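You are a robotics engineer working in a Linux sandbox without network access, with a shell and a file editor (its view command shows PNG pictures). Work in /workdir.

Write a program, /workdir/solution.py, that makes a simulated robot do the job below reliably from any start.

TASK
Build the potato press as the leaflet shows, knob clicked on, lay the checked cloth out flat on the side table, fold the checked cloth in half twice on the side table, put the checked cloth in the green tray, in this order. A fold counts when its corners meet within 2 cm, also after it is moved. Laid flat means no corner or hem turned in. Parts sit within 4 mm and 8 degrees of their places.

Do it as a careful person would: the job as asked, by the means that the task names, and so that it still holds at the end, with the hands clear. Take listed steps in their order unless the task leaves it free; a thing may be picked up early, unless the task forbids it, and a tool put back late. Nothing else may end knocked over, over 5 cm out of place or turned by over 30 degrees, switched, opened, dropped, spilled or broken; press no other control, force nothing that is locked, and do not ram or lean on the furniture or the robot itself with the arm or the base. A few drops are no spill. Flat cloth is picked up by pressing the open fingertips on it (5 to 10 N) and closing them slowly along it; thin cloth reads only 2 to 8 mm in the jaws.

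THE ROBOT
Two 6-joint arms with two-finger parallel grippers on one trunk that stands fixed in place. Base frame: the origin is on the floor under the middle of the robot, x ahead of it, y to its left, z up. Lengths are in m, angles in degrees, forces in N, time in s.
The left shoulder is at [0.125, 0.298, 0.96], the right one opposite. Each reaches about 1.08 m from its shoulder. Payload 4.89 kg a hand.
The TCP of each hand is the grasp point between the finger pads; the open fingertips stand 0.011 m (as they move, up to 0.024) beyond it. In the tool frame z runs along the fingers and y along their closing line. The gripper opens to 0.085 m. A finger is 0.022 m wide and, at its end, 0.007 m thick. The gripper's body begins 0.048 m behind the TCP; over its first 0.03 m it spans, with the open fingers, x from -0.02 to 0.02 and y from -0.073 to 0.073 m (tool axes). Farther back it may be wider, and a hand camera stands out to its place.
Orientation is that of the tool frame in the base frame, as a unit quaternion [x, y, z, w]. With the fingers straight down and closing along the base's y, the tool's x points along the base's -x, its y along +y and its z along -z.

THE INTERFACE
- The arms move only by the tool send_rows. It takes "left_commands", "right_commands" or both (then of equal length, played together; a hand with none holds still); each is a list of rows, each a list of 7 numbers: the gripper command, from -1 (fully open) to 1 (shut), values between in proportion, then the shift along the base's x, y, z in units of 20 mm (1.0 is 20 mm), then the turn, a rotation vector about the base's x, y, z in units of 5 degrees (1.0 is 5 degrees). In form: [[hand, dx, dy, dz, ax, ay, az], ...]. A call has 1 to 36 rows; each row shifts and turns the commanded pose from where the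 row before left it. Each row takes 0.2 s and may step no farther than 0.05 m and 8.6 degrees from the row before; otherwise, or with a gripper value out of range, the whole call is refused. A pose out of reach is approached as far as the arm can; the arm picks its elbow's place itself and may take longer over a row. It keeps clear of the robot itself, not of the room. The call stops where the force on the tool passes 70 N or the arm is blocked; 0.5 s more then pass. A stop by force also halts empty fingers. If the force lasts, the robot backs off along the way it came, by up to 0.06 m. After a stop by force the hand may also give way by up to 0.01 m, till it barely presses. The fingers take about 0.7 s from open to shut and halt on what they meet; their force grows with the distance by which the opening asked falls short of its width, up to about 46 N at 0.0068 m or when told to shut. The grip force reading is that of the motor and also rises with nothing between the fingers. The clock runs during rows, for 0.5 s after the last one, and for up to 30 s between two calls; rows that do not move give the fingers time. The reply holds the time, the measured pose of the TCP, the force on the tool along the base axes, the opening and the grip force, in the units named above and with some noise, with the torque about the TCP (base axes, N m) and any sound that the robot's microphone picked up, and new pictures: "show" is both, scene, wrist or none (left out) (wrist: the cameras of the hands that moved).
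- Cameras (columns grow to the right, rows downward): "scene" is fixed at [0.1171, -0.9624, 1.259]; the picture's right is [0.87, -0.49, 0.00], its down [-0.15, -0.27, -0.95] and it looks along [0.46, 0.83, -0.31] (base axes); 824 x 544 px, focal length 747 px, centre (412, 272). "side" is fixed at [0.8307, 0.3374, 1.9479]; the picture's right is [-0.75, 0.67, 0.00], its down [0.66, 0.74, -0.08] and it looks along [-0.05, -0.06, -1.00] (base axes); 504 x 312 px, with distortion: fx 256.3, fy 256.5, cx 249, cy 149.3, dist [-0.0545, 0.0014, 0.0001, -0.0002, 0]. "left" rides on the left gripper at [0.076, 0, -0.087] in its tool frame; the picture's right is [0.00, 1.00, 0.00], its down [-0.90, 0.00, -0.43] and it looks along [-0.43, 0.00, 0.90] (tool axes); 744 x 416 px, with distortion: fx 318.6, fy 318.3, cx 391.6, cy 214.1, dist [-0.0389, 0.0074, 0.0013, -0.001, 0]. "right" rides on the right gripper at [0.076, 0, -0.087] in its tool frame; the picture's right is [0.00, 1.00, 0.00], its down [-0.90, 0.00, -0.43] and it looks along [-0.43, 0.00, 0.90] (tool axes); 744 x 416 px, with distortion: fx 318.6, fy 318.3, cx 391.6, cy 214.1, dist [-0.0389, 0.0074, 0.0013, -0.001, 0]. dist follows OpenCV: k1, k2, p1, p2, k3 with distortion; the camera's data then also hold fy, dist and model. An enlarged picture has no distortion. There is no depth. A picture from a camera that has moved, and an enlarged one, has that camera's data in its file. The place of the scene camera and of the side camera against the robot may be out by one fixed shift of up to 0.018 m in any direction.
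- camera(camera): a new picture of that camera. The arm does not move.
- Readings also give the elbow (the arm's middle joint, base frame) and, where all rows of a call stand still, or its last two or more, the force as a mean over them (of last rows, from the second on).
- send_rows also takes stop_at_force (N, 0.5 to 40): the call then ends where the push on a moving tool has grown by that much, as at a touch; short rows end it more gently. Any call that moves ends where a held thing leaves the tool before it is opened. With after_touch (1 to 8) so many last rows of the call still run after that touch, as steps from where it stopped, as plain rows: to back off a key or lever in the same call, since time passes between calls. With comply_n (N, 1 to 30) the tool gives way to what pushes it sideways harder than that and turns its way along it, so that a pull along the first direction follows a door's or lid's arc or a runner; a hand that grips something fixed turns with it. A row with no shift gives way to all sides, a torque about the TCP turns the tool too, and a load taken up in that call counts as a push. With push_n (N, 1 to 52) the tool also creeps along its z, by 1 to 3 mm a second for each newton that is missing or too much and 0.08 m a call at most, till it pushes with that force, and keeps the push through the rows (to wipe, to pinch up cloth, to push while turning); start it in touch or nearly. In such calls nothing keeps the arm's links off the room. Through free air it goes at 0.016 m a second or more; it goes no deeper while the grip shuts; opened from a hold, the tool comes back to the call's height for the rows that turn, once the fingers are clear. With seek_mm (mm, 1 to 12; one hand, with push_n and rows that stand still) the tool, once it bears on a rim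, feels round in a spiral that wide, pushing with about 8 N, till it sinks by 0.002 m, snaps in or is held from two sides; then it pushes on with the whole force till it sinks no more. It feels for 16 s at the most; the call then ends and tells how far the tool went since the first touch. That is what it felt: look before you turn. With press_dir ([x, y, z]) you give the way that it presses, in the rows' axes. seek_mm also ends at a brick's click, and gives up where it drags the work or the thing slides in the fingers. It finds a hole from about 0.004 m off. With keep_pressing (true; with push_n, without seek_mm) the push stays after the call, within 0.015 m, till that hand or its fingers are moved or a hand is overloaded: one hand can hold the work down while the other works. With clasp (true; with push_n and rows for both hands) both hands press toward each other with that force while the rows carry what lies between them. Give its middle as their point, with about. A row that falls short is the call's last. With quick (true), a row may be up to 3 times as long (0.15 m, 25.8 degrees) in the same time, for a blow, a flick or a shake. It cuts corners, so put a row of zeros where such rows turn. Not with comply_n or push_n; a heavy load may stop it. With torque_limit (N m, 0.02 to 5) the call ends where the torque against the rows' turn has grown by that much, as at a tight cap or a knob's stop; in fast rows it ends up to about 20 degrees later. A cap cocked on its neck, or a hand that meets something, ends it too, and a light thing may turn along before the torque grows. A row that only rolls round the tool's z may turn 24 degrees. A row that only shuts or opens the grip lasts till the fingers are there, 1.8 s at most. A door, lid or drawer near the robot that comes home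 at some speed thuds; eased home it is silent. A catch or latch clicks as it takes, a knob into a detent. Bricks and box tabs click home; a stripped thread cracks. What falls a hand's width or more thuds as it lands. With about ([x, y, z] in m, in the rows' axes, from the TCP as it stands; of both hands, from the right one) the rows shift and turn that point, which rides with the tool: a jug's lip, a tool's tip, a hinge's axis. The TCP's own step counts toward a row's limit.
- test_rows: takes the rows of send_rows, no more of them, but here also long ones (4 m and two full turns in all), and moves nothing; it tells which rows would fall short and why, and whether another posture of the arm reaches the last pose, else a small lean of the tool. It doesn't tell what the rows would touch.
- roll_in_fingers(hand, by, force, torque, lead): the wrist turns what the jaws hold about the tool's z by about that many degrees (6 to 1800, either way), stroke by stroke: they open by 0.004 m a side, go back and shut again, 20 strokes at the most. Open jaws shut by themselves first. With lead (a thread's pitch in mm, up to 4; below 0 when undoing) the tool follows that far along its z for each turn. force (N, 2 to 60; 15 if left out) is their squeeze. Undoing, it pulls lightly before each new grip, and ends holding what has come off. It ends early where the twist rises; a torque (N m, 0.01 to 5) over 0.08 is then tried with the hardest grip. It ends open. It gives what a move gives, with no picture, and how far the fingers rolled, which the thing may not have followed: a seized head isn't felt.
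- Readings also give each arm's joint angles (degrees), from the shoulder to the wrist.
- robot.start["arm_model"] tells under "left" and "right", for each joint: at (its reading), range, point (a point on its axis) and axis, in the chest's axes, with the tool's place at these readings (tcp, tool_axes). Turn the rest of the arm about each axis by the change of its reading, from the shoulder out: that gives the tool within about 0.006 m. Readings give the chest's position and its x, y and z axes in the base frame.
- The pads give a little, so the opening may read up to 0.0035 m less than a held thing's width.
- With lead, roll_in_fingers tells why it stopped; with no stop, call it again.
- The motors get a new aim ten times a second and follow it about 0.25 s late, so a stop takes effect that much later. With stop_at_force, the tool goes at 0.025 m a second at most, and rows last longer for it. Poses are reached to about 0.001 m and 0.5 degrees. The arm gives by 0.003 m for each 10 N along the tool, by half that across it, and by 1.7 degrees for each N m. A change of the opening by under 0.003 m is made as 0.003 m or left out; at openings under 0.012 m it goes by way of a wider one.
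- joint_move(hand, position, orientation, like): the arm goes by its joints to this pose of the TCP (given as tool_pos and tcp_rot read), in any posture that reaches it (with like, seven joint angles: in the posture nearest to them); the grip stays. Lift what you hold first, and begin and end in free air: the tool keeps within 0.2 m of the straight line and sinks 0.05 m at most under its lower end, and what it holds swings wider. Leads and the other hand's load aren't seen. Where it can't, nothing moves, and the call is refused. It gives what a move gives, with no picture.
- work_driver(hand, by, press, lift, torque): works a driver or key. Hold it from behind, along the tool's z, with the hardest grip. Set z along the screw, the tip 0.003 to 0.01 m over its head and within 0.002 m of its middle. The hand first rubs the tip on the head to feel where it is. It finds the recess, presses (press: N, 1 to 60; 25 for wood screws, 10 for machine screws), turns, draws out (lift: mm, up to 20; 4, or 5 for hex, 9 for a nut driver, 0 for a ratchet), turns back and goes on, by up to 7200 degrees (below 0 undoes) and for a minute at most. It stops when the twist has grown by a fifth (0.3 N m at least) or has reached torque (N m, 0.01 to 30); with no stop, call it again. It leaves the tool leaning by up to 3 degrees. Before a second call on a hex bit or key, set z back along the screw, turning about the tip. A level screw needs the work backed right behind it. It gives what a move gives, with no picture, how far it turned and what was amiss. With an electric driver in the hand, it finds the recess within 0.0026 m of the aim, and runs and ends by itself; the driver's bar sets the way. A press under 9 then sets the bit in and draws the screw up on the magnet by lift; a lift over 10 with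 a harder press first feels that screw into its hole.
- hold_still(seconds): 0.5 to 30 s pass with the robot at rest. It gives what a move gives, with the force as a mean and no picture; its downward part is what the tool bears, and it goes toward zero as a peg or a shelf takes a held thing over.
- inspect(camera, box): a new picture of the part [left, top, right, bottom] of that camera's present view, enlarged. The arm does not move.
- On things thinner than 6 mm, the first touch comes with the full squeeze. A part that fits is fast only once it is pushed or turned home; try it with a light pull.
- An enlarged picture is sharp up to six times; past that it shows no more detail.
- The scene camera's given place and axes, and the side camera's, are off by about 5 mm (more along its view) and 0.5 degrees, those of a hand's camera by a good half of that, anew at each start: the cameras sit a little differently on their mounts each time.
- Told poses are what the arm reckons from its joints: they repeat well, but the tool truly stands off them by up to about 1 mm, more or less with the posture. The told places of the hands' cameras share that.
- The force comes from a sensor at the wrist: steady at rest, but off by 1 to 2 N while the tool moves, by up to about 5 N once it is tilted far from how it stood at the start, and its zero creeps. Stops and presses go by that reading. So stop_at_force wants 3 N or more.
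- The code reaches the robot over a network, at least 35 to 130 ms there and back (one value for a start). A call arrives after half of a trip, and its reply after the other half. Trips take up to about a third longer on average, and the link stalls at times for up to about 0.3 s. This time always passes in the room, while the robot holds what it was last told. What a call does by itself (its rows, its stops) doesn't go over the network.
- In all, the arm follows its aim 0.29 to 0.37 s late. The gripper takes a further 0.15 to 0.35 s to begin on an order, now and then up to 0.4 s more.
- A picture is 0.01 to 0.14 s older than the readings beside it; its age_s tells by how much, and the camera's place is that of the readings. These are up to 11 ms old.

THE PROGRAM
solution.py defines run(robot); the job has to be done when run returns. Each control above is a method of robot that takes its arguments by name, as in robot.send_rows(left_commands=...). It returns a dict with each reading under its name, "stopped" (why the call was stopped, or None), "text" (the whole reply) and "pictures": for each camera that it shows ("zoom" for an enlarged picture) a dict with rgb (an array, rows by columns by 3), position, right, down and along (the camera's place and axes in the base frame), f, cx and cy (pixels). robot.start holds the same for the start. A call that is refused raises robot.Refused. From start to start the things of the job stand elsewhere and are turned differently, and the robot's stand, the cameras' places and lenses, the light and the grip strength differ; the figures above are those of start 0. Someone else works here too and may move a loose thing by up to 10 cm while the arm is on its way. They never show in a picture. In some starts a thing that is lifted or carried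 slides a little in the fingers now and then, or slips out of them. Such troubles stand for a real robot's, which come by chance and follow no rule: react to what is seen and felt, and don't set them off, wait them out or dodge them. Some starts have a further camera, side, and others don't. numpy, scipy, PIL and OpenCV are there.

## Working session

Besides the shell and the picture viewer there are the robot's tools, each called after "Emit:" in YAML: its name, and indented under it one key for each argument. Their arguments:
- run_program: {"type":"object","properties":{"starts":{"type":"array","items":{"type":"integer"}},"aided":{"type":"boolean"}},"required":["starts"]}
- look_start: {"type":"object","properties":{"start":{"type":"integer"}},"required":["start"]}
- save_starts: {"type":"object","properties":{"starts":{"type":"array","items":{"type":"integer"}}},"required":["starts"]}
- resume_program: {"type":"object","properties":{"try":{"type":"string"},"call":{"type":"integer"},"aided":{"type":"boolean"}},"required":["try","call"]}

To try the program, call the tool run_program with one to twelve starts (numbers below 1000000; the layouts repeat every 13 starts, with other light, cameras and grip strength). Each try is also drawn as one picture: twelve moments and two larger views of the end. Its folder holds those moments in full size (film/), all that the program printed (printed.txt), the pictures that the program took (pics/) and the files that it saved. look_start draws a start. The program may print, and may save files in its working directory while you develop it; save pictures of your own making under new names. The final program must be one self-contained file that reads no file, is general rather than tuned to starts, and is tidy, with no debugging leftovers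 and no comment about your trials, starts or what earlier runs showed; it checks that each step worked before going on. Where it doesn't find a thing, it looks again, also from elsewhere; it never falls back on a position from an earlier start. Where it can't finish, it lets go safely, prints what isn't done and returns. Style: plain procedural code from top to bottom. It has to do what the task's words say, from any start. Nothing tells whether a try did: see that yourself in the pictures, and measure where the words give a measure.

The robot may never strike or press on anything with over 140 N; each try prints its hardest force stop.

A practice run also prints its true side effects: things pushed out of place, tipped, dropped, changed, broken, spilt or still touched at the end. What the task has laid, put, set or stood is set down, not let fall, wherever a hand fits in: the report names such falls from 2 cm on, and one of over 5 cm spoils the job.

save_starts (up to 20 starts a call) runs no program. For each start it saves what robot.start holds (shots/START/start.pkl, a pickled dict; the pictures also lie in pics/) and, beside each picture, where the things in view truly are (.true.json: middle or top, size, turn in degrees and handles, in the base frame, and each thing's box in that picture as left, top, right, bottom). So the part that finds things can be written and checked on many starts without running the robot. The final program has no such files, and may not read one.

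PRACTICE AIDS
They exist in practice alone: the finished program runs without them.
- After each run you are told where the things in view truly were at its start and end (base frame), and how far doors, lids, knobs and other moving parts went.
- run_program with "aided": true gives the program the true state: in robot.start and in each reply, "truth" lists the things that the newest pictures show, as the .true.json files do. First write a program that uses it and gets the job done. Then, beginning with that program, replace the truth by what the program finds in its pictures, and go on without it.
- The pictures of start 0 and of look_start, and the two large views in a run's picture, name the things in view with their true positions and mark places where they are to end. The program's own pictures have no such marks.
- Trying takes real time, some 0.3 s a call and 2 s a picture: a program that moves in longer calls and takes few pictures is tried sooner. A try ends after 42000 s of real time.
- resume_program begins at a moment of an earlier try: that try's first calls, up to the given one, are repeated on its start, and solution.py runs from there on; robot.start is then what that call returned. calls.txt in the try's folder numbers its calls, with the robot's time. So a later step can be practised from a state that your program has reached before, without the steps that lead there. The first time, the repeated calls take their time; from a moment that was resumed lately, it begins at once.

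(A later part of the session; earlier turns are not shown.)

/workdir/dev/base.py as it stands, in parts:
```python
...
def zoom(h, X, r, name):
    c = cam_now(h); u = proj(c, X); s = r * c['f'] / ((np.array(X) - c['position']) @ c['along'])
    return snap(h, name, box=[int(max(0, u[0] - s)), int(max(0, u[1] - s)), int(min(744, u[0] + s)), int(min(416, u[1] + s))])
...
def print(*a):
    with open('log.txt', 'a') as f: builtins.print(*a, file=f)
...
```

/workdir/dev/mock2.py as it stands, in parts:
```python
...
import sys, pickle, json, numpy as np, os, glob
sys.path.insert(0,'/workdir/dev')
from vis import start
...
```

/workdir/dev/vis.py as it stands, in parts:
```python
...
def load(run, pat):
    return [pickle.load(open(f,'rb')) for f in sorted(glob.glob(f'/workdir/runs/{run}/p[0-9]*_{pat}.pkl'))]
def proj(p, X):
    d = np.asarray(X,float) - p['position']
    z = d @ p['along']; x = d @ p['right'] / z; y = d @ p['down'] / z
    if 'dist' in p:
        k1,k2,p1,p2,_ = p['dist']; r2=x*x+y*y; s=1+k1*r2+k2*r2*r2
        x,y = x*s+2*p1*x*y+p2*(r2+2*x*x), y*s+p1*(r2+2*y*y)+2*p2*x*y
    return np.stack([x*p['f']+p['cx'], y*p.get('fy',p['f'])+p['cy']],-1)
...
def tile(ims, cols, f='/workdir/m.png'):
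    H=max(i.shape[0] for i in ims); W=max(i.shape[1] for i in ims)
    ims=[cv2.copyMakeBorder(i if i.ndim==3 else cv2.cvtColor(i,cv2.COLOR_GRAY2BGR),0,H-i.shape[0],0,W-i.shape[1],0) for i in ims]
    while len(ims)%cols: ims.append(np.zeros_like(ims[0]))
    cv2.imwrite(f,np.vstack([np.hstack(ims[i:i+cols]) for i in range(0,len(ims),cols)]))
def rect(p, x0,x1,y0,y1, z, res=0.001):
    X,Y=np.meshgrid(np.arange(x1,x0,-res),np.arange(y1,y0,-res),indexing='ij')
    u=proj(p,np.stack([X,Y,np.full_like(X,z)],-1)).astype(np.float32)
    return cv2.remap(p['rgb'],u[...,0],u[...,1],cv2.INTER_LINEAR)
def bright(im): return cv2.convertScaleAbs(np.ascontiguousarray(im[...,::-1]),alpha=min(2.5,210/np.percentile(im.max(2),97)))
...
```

View /workdir/m.png

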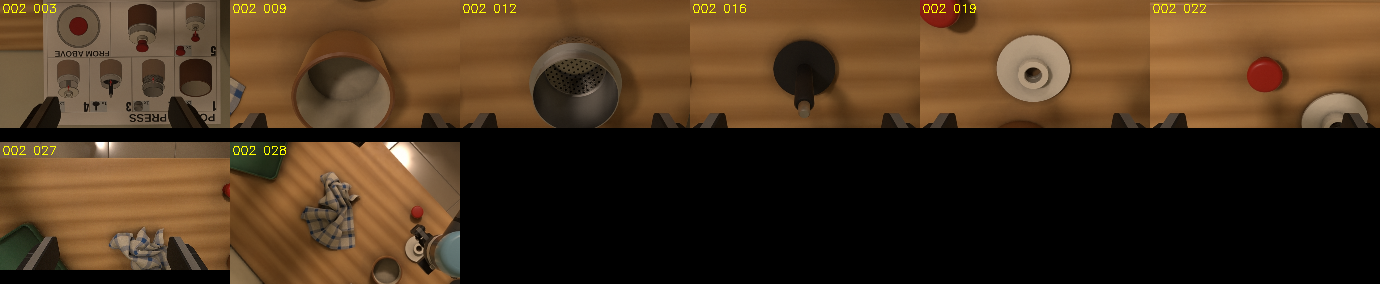

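Emit:
run_program:
  starts: [143,144,145,146,147,148,149,150,151,152,153,155]

```text
start 143: the program ran to its end; ended at 1671 s after 866 calls; force stops 0; side effects: none; picture: runs/030_start143/film.png
truly, at the start (base frame, m): press beaker middle [0.871, 0.436, 0.777], turned 27.0 degrees; press sieve middle [0.883, 0.665, 0.775], turned -50.0 degrees; press plunger middle [0.741, 0.639, 0.789], turned 76.0 degrees; guide lid middle [0.746, 0.454, 0.751], turned -90.0 degrees; press knob middle [0.671, 0.362, 0.755], turned -75.0 degrees; checked cloth middle [0.858, 0.165, 0.759], its own corners [[0.773, 0.204, 0.749], [0.833, 0.106, 0.741], [0.955, 0.112, 0.741], [0.897, 0.312, 0.741]], 28% lying open; side table top [0.895, 0.2, 0.74], turned -90.0 degrees; cloth tray top [0.909, -0.182, 0.744], turned -58.0 degrees
truly, at the end (base frame, m): press beaker middle [0.853, 0.549, 0.777], turned 25.0 degrees; press sieve middle [0.854, 0.549, 0.805], turned -91.0 degrees; press plunger middle [0.855, 0.55, 0.822], turned 42.0 degrees; guide lid middle [0.855, 0.549, 0.845], turned -171.0 degrees; press knob middle [0.855, 0.55, 0.873], turned -112.0 degrees; checked cloth middle [0.763, 0.148, 0.742], its own corners [[0.952, 0.008, 0.742], [0.895, 0.338, 0.742], [0.571, 0.28, 0.73], [0.636, -0.039, 0.741]], 98% lying open; side table top [0.895, 0.2, 0.74], turned -90.0 degrees; cloth tray top [0.909, -0.182, 0.744], turned -58.0 degrees
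truly, parts that move: door lever turns from 0 (shut) to 40 (open) degrees: -0 at the start, -0 to -0 on the way, -0 at the end
Not done: lay the cloth flat, fold it twice, put it in the tray (the cloth is not in the fingers as it should be)

start 144: the program ran to its end; ended at 394 s after 222 calls; force stops 0; side effects: none; picture: runs/030_start144/film.png
truly, at the start (base frame, m): press beaker middle [0.868, 0.509, 0.777], turned 35.0 degrees; press sieve middle [0.884, 0.684, 0.775], turned -173.0 degrees; press plunger middle [0.764, 0.662, 0.789], turned 48.0 degrees; guide lid middle [0.738, 0.516, 0.751], turned -85.0 degrees; press knob middle [0.851, 0.386, 0.755], turned 57.0 degrees; checked cloth middle [0.905, 0.207, 0.76], its own corners [[0.807, 0.223, 0.75], [0.872, 0.164, 0.741], [0.994, 0.139, 0.741], [0.984, 0.364, 0.747]], 32% lying open; side table top [0.895, 0.2, 0.74], turned -90.0 degrees; cloth tray top [0.868, -0.178, 0.744], turned -65.0 degrees
truly, at the end (base frame, m): press beaker middle [0.864, 0.547, 0.777], turned 30.0 degrees; press sieve middle [0.865, 0.547, 0.805], turned 147.0 degrees; press plunger middle [0.866, 0.547, 0.822], turned 10.0 degrees; guide lid middle [0.866, 0.547, 0.845], turned -124.0 degrees; press knob middle [0.866, 0.547, 0.873], turned -72.0 degrees; checked cloth middle [0.872, -0.171, 0.748], its own corners [[0.767, -0.136, 0.75], [0.767, -0.135, 0.748], [0.764, -0.133, 0.745], [0.769, -0.134, 0.753]], 27% lying open; side table top [0.895, 0.2, 0.74], turned -90.0 degrees; cloth tray top [0.868, -0.178, 0.744], turned -65.0 degrees; green tray middle [0.868, -0.178, 0.752], turned -65.0 degrees
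truly, parts that move: door lever turns from 0 (shut) to 40 (open) degrees: -0 at the start, -0 to -0 on the way, -0 at the end
Done: build the press, lay the cloth flat, fold it twice, put it in the tray

start 145: the program ran to its end; ended at 666 s after 356 calls; force stops 0; side effects: none; picture: runs/030_start145/film.png
truly, at the start (base frame, m): press beaker middle [0.781, 0.367, 0.777], turned -83.0 degrees; press sieve middle [0.876, 0.505, 0.775], turned -29.0 degrees; press plunger middle [0.739, 0.72, 0.789], turned -128.0 degrees; guide lid middle [0.718, 0.555, 0.751], turned -119.0 degrees; press knob middle [0.642, 0.39, 0.755], turned -62.0 degrees; checked cloth middle [0.922, 0.186, 0.76], its own corners [[0.837, 0.208, 0.761], [0.894, 0.136, 0.741], [1.01, 0.121, 0.741], [0.974, 0.35, 0.741]], 29% lying open; side table top [0.895, 0.2, 0.74], turned -90.0 degrees; cloth tray top [0.865, -0.165, 0.744], turned -71.0 degrees; green tray middle [0.865, -0.165, 0.752], turned -71.0 degrees
truly, at the end (base frame, m): press beaker middle [0.782, 0.552, 0.777], turned -84.0 degrees; press sieve middle [0.783, 0.552, 0.805], turned -65.0 degrees; press plunger middle [0.784, 0.552, 0.822], turned -164.0 degrees; guide lid middle [0.783, 0.552, 0.845], turned -156.0 degrees; press knob middle [0.784, 0.552, 0.873], turned -92.0 degrees; checked cloth middle [0.868, -0.156, 0.748], its own corners [[0.761, -0.116, 0.746], [0.773, -0.107, 0.745], [0.764, -0.109, 0.754], [0.769, -0.111, 0.751]], 26% lying open; side table top [0.895, 0.2, 0.74], turned -90.0 degrees; cloth tray top [0.865, -0.165, 0.744], turned -71.0 degrees; green tray middle [0.865, -0.165, 0.752], turned -71.0 degrees
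truly, parts that move: door lever turns from 0 (shut) to 40 (open) degrees: -0 at the start, -0 to -0 on the way, -0 at the end
Done: build the press, lay the cloth flat, fold it twice, put it in the tray

start 146: the program ran to its end; ended at 398 s after 222 calls; force stops 0; side effects: none; picture: runs/030_start146/film.png
truly, at the start (base frame, m): press beaker middle [0.817, 0.53, 0.777], turned 169.0 degrees; press sieve middle [0.876, 0.699, 0.775], turned 37.0 degrees; press plunger middle [0.726, 0.694, 0.789], turned 96.0 degrees; guide lid middle [0.646, 0.539, 0.751], turned -51.0 degrees; press knob middle [0.812, 0.414, 0.755], turned -63.0 degrees; checked cloth middle [0.887, 0.206, 0.762], its own corners [[0.796, 0.22, 0.749], [0.854, 0.148, 0.741], [0.96, 0.128, 0.741], [0.965, 0.355, 0.762]], 29% lying open; side table top [0.895, 0.2, 0.74], turned -90.0 degrees; cloth tray top [0.848, -0.153, 0.744], turned -117.0 degrees; door lever middle [0.489, 0.972, 1.021], turned to -0.0 degrees (shut 0.0, open 40.0); green tray middle [0.848, -0.153, 0.752], turned -117.0 degrees
truly, at the end (base frame, m): press beaker middle [0.808, 0.577, 0.777], turned 171.0 degrees; press sieve middle [0.808, 0.575, 0.805], turned 3.0 degrees; press plunger middle [0.809, 0.575, 0.822], turned 63.0 degrees; guide lid middle [0.808, 0.575, 0.845], turned -84.0 degrees; press knob middle [0.809, 0.575, 0.873], turned 162.0 degrees; checked cloth middle [0.852, -0.148, 0.748], its own corners [[0.817, -0.044, 0.749], [0.809, -0.044, 0.748], [0.814, -0.04, 0.745], [0.816, -0.045, 0.752]], 27% lying open; side table top [0.895, 0.2, 0.74], turned -90.0 degrees; cloth tray top [0.846, -0.153, 0.744], turned -117.0 degrees; green tray middle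 [0.846, -0.153, 0.752], turned -117.0 degrees
truly, parts that move: door lever turns from 0 (shut) to 40 (open) degrees: -0 at the start, -0 to -0 on the way, -0 at the end
Done: build the press, lay the cloth flat, fold it twice, put it in the tray

start 147: the program ran to its end; ended at 395 s after 222 calls; force stops 0; side effects: none; picture: runs/030_start147/film.png
truly, at the start (base frame, m): press beaker middle [0.765, 0.409, 0.777], turned 36.0 degrees; press sieve middle [0.895, 0.638, 0.775], turned -49.0 degrees; press plunger middle [0.773, 0.607, 0.789], turned 89.0 degrees; guide lid middle [0.663, 0.624, 0.751], turned -162.0 degrees; press knob middle [0.652, 0.451, 0.755], turned 24.0 degrees; checked cloth middle [0.819, 0.182, 0.76], its own corners [[0.744, 0.226, 0.741], [0.78, 0.135, 0.741], [0.916, 0.113, 0.741], [0.9, 0.333, 0.741]], 31% lying open; side table top [0.895, 0.2, 0.74], turned -90.0 degrees; cloth tray top [0.889, -0.061, 0.744], turned -97.0 degrees; door lever middle [0.489, 0.972, 1.021], turned to -0.0 degrees (shut 0.0, open 40.0); green tray middle [0.889, -0.061, 0.752], turned -97.0 degrees
truly, at the end (base frame, m): press beaker middle [0.783, 0.641, 0.777], turned 36.0 degrees; press sieve middle [0.783, 0.641, 0.805], turned -98.0 degrees; press plunger middle [0.783, 0.641, 0.822], turned 70.0 degrees; guide lid middle [0.783, 0.641, 0.845], turned 164.0 degrees; press knob middle [0.783, 0.641, 0.873], turned -16.0 degrees; checked cloth middle [0.895, -0.054, 0.748], its own corners [[0.82, 0.027, 0.751], [0.815, 0.023, 0.749], [0.816, 0.028, 0.745], [0.823, 0.028, 0.751]], 27% lying open; side table top [0.895, 0.2, 0.74], turned -90.0 degrees; cloth tray top [0.888, -0.061, 0.744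], turned -96.0 degrees
truly, parts that move: door lever turns from 0 (shut) to 40 (open) degrees: -0 at the start, -0 to -0 on the way, -0 at the end
Done: build the press, lay the cloth flat, fold it twice, put it in the tray

start 148: the program ran to its end; ended at 406 s after 222 calls; force stops 0; side effects: none; picture: runs/030_start148/film.png
truly, at the start (base frame, m): press beaker middle [0.765, 0.416, 0.777], turned -2.0 degrees; press sieve middle [0.872, 0.634, 0.775], turned -108.0 degrees; press plunger middle [0.683, 0.685, 0.789], turned -19.0 degrees; guide lid middle [0.737, 0.556, 0.751], turned -87.0 degrees; press knob middle [0.665, 0.354, 0.755], turned -13.0 degrees; checked cloth middle [0.857, 0.148, 0.759], its own corners [[0.764, 0.157, 0.75], [0.812, 0.087, 0.741], [0.938, 0.07, 0.741], [0.903, 0.309, 0.741]], 28% lying open; side table top [0.895, 0.2, 0.74], turned -90.0 degrees; cloth tray top [0.894, -0.114, 0.744], turned -99.0 degrees; green tray middle [0.894, -0.114, 0.752], turned -99.0 degrees
truly, at the end (base frame, m): press beaker middle [0.783, 0.595, 0.777], turned -5.0 degrees; press sieve middle [0.783, 0.593, 0.805], turned -145.0 degrees; press plunger middle [0.783, 0.592, 0.822], turned -50.0 degrees; guide lid middle [0.783, 0.592, 0.845], turned -125.0 degrees; press knob middle [0.783, 0.592, 0.873], turned -109.0 degrees; checked cloth middle [0.898, -0.106, 0.747], its own corners [[0.827, -0.019, 0.748], [0.829, -0.017, 0.747], [0.826, -0.017, 0.745], [0.836, -0.019, 0.751]], 26% lying open; side table top [0.895, 0.2, 0.74], turned -90.0 degrees; cloth tray top [0.894, -0.114, 0.744], turned -99.0 degrees
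truly, parts that move: door lever turns from 0 (shut) to 40 (open) degrees: -0 at the start, -0 to -0 on the way, -0 at the end
Done: build the press, lay the cloth flat, fold it twice, put it in the tray

start 149: the program ran to its end; ended at 140 s after 91 calls; force stops 0; side effects: none; picture: runs/030_start149/film.png
truly, at the start (base frame, m): press beaker middle [0.796, 0.457, 0.777], turned -80.0 degrees; press sieve middle [0.876, 0.642, 0.775], turned -85.0 degrees; press plunger middle [0.696, 0.701, 0.789], turned 137.0 degrees; guide lid middle [0.656, 0.552, 0.751], turned -46.0 degrees; press knob middle [0.67, 0.332, 0.755], turned -8.0 degrees; checked cloth middle [0.827, 0.216, 0.76], its own corners [[0.733, 0.242, 0.746], [0.797, 0.165, 0.741], [0.935, 0.163, 0.741], [0.826, 0.347, 0.741]], 27% lying open; side table top [0.895, 0.25, 0.74], turned -90.0 degrees; cloth tray top [0.792, -0.116, 0.744], turned -65.0 degrees; green tray middle [0.792, -0.116, 0.752], turned -65.0 degrees
truly, at the end (base frame, m): press beaker middle [0.796, 0.457, 0.777], turned -80.0 degrees; press sieve middle [0.937, 0.642, 0.785], turned -88.0 degrees; press plunger middle [0.696, 0.701, 0.789], turned 137.0 degrees; guide lid middle [0.656, 0.552, 0.751], turned -46.0 degrees; press knob middle [0.67, 0.332, 0.755], turned -8.0 degrees; checked cloth middle [0.827, 0.216, 0.76], its own corners [[0.733, 0.242, 0.746], [0.797, 0.165, 0.741], [0.935, 0.163, 0.741], [0.826, 0.347, 0.741]], 27% lying open; side table top [0.895, 0.25, 0.74], turned -90.0 degrees; cloth tray top [0.792, -0.116, 0.744], turned -65.0 degrees; green tray middle [0.792, -0.116, 0.752], turned -65.0 degrees
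truly, parts that move: door lever turns from 0 (shut) to 40 (open) degrees: -0 at the start, -0 to -0 on the way, -0 at the end
Not done: build the press, lay the cloth flat, fold it twice, put it in the tray (the sieve is not where it was)

start 150: the program ran to its end; ended at 536 s after 279 calls; force stops 0; side effects: none; picture: runs/030_start150/film.png
truly, at the start (base frame, m): press beaker middle [0.867, 0.447, 0.777], turned -80.0 degrees; press sieve middle [0.904, 0.587, 0.775], turned -84.0 degrees; press plunger middle [0.79, 0.657, 0.789], turned -11.0 degrees; guide lid middle [0.74, 0.393, 0.751], turned 11.0 degrees; press knob middle [0.657, 0.511, 0.755], turned 64.0 degrees; checked cloth middle [0.847, 0.15, 0.765], its own corners [[0.778, 0.184, 0.741], [0.834, 0.091, 0.741], [0.926, 0.085, 0.741], [0.846, 0.266, 0.764]], 18% lying open; side table top [0.895, 0.2, 0.74], turned -90.0 degrees; cloth tray top [0.826, -0.07, 0.744], turned -104.0 degrees; green tray middle [0.826, -0.07, 0.752], turned -104.0 degrees
truly, at the end (base frame, m): press beaker middle [0.834, 0.643, 0.777], turned -82.0 degrees; press sieve middle [0.835, 0.641, 0.805], turned -91.0 degrees; press plunger middle [0.836, 0.641, 0.822], turned -48.0 degrees; guide lid middle [0.836, 0.642, 0.845], turned -70.0 degrees; press knob middle [0.836, 0.641, 0.873], turned 28.0 degrees; checked cloth middle [0.834, -0.065, 0.748], its own corners [[0.77, 0.029, 0.747], [0.769, 0.026, 0.748], [0.77, 0.024, 0.75], [0.773, 0.024, 0.751]], 27% lying open; side table top [0.895, 0.2, 0.74], turned -90.0 degrees; cloth tray top [0.826, -0.07, 0.744], turned -104.0 degrees; green tray middle [0.826, -0.07, 0.752], turned -104.0 degrees
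truly, parts that move: door lever turns from 0 (shut) to 40 (open) degrees: -0 at the start, -0 to -0 on the way, -0 at the end
Done: build the press, lay the cloth flat, fold it twice, put it in the tray

start 151: the program ran to its end; ended at 406 s after 222 calls; force stops 0; side effects: none; picture: runs/030_start151/film.png
truly, at the start (base frame, m): press beaker middle [0.9, 0.45, 0.777], turned -45.0 degrees; press sieve middle [0.899, 0.63, 0.775], turned -164.0 degrees; press plunger middle [0.696, 0.642, 0.789], turned 173.0 degrees; guide lid middle [0.69, 0.422, 0.751], turned 70.0 degrees; press knob middle [0.789, 0.468, 0.755], turned 10.0 degrees; checked cloth middle [0.862, 0.168, 0.761], its own corners [[0.777, 0.213, 0.752], [0.827, 0.123, 0.741], [0.923, 0.07, 0.741], [0.964, 0.298, 0.741]], 30% lying open; side table top [0.895, 0.2, 0.74], turned -90.0 degrees; cloth tray top [0.858, -0.165, 0.744], turned -116.0 degrees; green tray middle [0.858, -0.165, 0.752], turned -116.0 degrees
truly, at the end (base frame, m): press beaker middle [0.882, 0.562, 0.777], turned -46.0 degrees; press sieve middle [0.882, 0.562, 0.805], turned 160.0 degrees; press plunger middle [0.883, 0.563, 0.822], turned 137.0 degrees; guide lid middle [0.883, 0.562, 0.845], turned -27.0 degrees; press knob middle [0.883, 0.563, 0.873], turned -40.0 degrees; checked cloth middle [0.862, -0.162, 0.748], its own corners [[0.822, -0.061, 0.748], [0.822, -0.058, 0.747], [0.821, -0.054, 0.745], [0.825, -0.06, 0.75]], 27% lying open; side table top [0.895, 0.2, 0.74], turned -90.0 degrees; cloth tray top [0.857, -0.164, 0.744], turned -116.0 degrees; green tray middle [0.857, -0.164, 0.752], turned -116.0 degrees
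truly, parts that move: door lever turns from 0 (shut) to 40 (open) degrees: -0 at the start, -0 to -0 on the way, -0 at the end
Done: build the press, lay the cloth flat, fold it twice, put it in the tray

start 152: the program ran to its end; ended at 887 s after 445 calls; force stops 0; side effects: none; picture: runs/030_start152/film.png
truly, at the start (base frame, m): press beaker middle [0.878, 0.494, 0.777], turned -58.0 degrees; press sieve middle [0.882, 0.663, 0.775], turned -1.0 degrees; press plunger middle [0.745, 0.585, 0.789], turned -90.0 degrees; guide lid middle [0.708, 0.346, 0.751], turned 179.0 degrees; press knob middle [0.666, 0.676, 0.755], turned -113.0 degrees; checked cloth middle [0.828, 0.141, 0.762], its own corners [[0.738, 0.175, 0.748], [0.795, 0.091, 0.741], [0.908, 0.054, 0.741], [0.908, 0.291, 0.741]], 31% lying open; side table top [0.895, 0.2, 0.74], turned -90.0 degrees; cloth tray top [0.839, -0.081, 0.744], turned -94.0 degrees; door middle [0.2, 0.972, 0.999], turned to 0.0 degrees (shut 0.0, open 100.0); door lever middle [0.489, 0.972, 1.021], turned to -0.0 degrees (shut 0.0, open 40.0); green tray middle [0.839, -0.081, 0.752], turned -94.0 degrees
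truly, at the end (base frame, m): press beaker middle [0.859, 0.615, 0.777], turned -61.0 degrees; press sieve middle [0.859, 0.616, 0.805], turned -38.0 degrees; press plunger middle [0.861, 0.616, 0.822], turned -173.0 degrees; guide lid middle [0.86, 0.615, 0.845], turned 142.0 degrees; press knob middle [0.861, 0.616, 0.873], turned -150.0 degrees; checked cloth middle [0.844, -0.083, 0.748], its own corners [[0.774, 0.008, 0.745], [0.769, 0.0, 0.747], [0.776, 0.004, 0.751], [0.779, 0.002, 0.763]], 27% lying open; side table top [0.895, 0.2, 0.74], turned -90.0 degrees; cloth tray top [0.839, -0.081, 0.744], turned -94.0 degrees
truly, parts that move: door turns from 0 (shut) to 100 (open) degrees: 0 at the start, 0 to 0 on the way, 0 at the end; door lever turns from 0 (shut) to 40 (open) degrees: -0 at the start, -0 to -0 on the way, -0 at the end
Done: build the press, lay the cloth flat, fold it twice, put it in the tray

start 153: the program ran to its end; ended at 405 s after 222 calls; force stops 0; side effects: none; picture: runs/030_start153/film.png
truly, at the start (base frame, m): press beaker middle [0.886, 0.443, 0.777], turned -88.0 degrees; press sieve middle [0.908, 0.598, 0.775], turned -135.0 degrees; press plunger middle [0.776, 0.543, 0.789], turned -99.0 degrees; guide lid middle [0.714, 0.41, 0.751], turned -15.0 degrees; press knob middle [0.66, 0.645, 0.755], turned -79.0 degrees; checked cloth middle [0.907, 0.173, 0.76], its own corners [[0.812, 0.186, 0.741], [0.896, 0.115, 0.741], [1.013, 0.124, 0.741], [0.911, 0.348, 0.741]], 35% lying open; cloth tray top [0.891, -0.086, 0.744], turned -99.0 degrees; door lever middle [0.489, 0.972, 1.021], turned to -0.0 degrees (shut 0.0, open 40.0)
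truly, at the end (base frame, m): press beaker middle [0.857, 0.621, 0.777], turned -89.0 degrees; press sieve middle [0.857, 0.62, 0.805], turned 173.0 degrees; press plunger middle [0.858, 0.621, 0.822], turned -105.0 degrees; guide lid middle [0.858, 0.62, 0.845], turned -52.0 degrees; press knob middle [0.858, 0.621, 0.873], turned -115.0 degrees; checked cloth middle [0.893, -0.081, 0.748], its own corners [[0.822, 0.002, 0.751], [0.823, 0.007, 0.749], [0.822, 0.009, 0.745], [0.826, 0.004, 0.75]], 26% lying open; side table top [0.895, 0.2, 0.74], turned -90.0 degrees; cloth tray top [0.889, -0.085, 0.744], turned -98.0 degrees
truly, parts that move: door lever turns from 0 (shut) to 40 (open) degrees: -0 at the start, -0 to -0 on the way, -0 at the end
Done: build the press, lay the cloth flat, fold it twice, put it in the tray

start 155: the program ran to its end; ended at 608 s after 338 calls; force stops 0; side effects: none; picture: runs/030_start155/film.png
truly, at the start (base frame, m): press beaker middle [0.874, 0.477, 0.777], turned -55.0 degrees; press sieve middle [0.862, 0.625, 0.775], turned -125.0 degrees; press plunger middle [0.718, 0.646, 0.789], turned -44.0 degrees; guide lid middle [0.717, 0.504, 0.751], turned -90.0 degrees; press knob middle [0.673, 0.352, 0.755], turned 111.0 degrees; checked cloth middle [0.818, 0.135, 0.766], its own corners [[0.751, 0.177, 0.748], [0.785, 0.082, 0.741], [0.913, 0.059, 0.744], [0.792, 0.207, 0.78]], 19% lying open; side table top [0.895, 0.2, 0.74], turned -90.0 degrees; cloth tray top [0.925, -0.111, 0.744], turned -69.0 degrees
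truly, at the end (base frame, m): press beaker middle [0.853, 0.611, 0.777], turned -58.0 degrees; press sieve middle [0.854, 0.61, 0.805], turned -148.0 degrees; press plunger middle [0.855, 0.611, 0.822], turned -67.0 degrees; guide lid middle [0.855, 0.611, 0.845], turned -127.0 degrees; press knob middle [0.855, 0.611, 0.873], turned 73.0 degrees; checked cloth middle [0.91, 0.26, 0.746], its own corners [[0.734, 0.28, 0.741], [0.921, 0.076, 0.741], [0.792, 0.257, 0.741], [0.991, 0.459, 0.76]], 54% lying open; side table top [0.895, 0.2, 0.74], turned -90.0 degrees; cloth tray top [0.925, -0.111, 0.744], turned -69.0 degrees
truly, parts that move: door lever turns from 0 (shut) to 40 (open) degrees: -0 at the start, -0 to -0 on the way, -0 at the end
Not done: lay the cloth flat, fold it twice, put it in the tray (the fingers met something over the cloth)
```

```bash
cd /workdir; cp solution.py /tmp/solution_030.py; ls runs/030_start143/pics | wc -l; head -5 runs/030_start143/calls.txt | cut -c1-200; cat > dev/zs.py <<'EOF'
"""zs.py RUN starts cols W [from] [to]: the program's enlarged cloth pictures of an unaided run"""
import sys; sys.path.insert(0,'/workdir/dev')
from vis import *
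run,sel,cols,W=sys.argv[1],sys.argv[2].split(','),int(sys.argv[3]),int(sys.argv[4]); a=int(sys.argv[5]) if len(sys.argv)>5 else 0; b=int(sys.argv[6]) if len(sys.argv)>6 else 9999
ims=[]
for n in sel:
    for f in sorted(glob.glob(f'/workdir/runs/{run}_start{n}/pics/*zoom.png')):
        j=json.load(open(f[:-4]+'.json')); k=int(os.path.basename(f)[:3])
        P=np.array(j['position'])
        if not(a<=k<=b) or P[2]<1.09 or P[1]>0.42: continue
        p=dict(j,rgb=cv2.imread(f)[...,::-1].copy()); p={q:(np.array(v) if isinstance(v,list) else v) for q,v in p.items()}
        im=bright(rect(p,0.54,1.06,P[1]-.27,P[1]+.27,0.742,0.54/W)); cv2.putText(im,f'{n} {k}',(2,12),0,.4,(0,255,255),1); ims.append(im)
tile(ims,cols); print(len(ims))
EOF
cat $(ls runs/030_start143/pics/*zoom.json | tail -1) | head -c 500; python dev/zs.py 030 143 10 140
```

```text
242
1 0.1 s camera
2 2.6 s send_rows
3 5.5 s send_rows
4 5.6 s camera
5 8.8 s send_rows
{"position": [0.6086, 0.1685, 1.2337], "right": [-0.0066, 1.0, -0.0058], "down": [0.9013, 0.0085, 0.4332], "along": [0.4332, -0.0024, -0.9013], "f": 460.5, "cx": 369.3, "cy": 307.6, "age_s": 0.042}40
```

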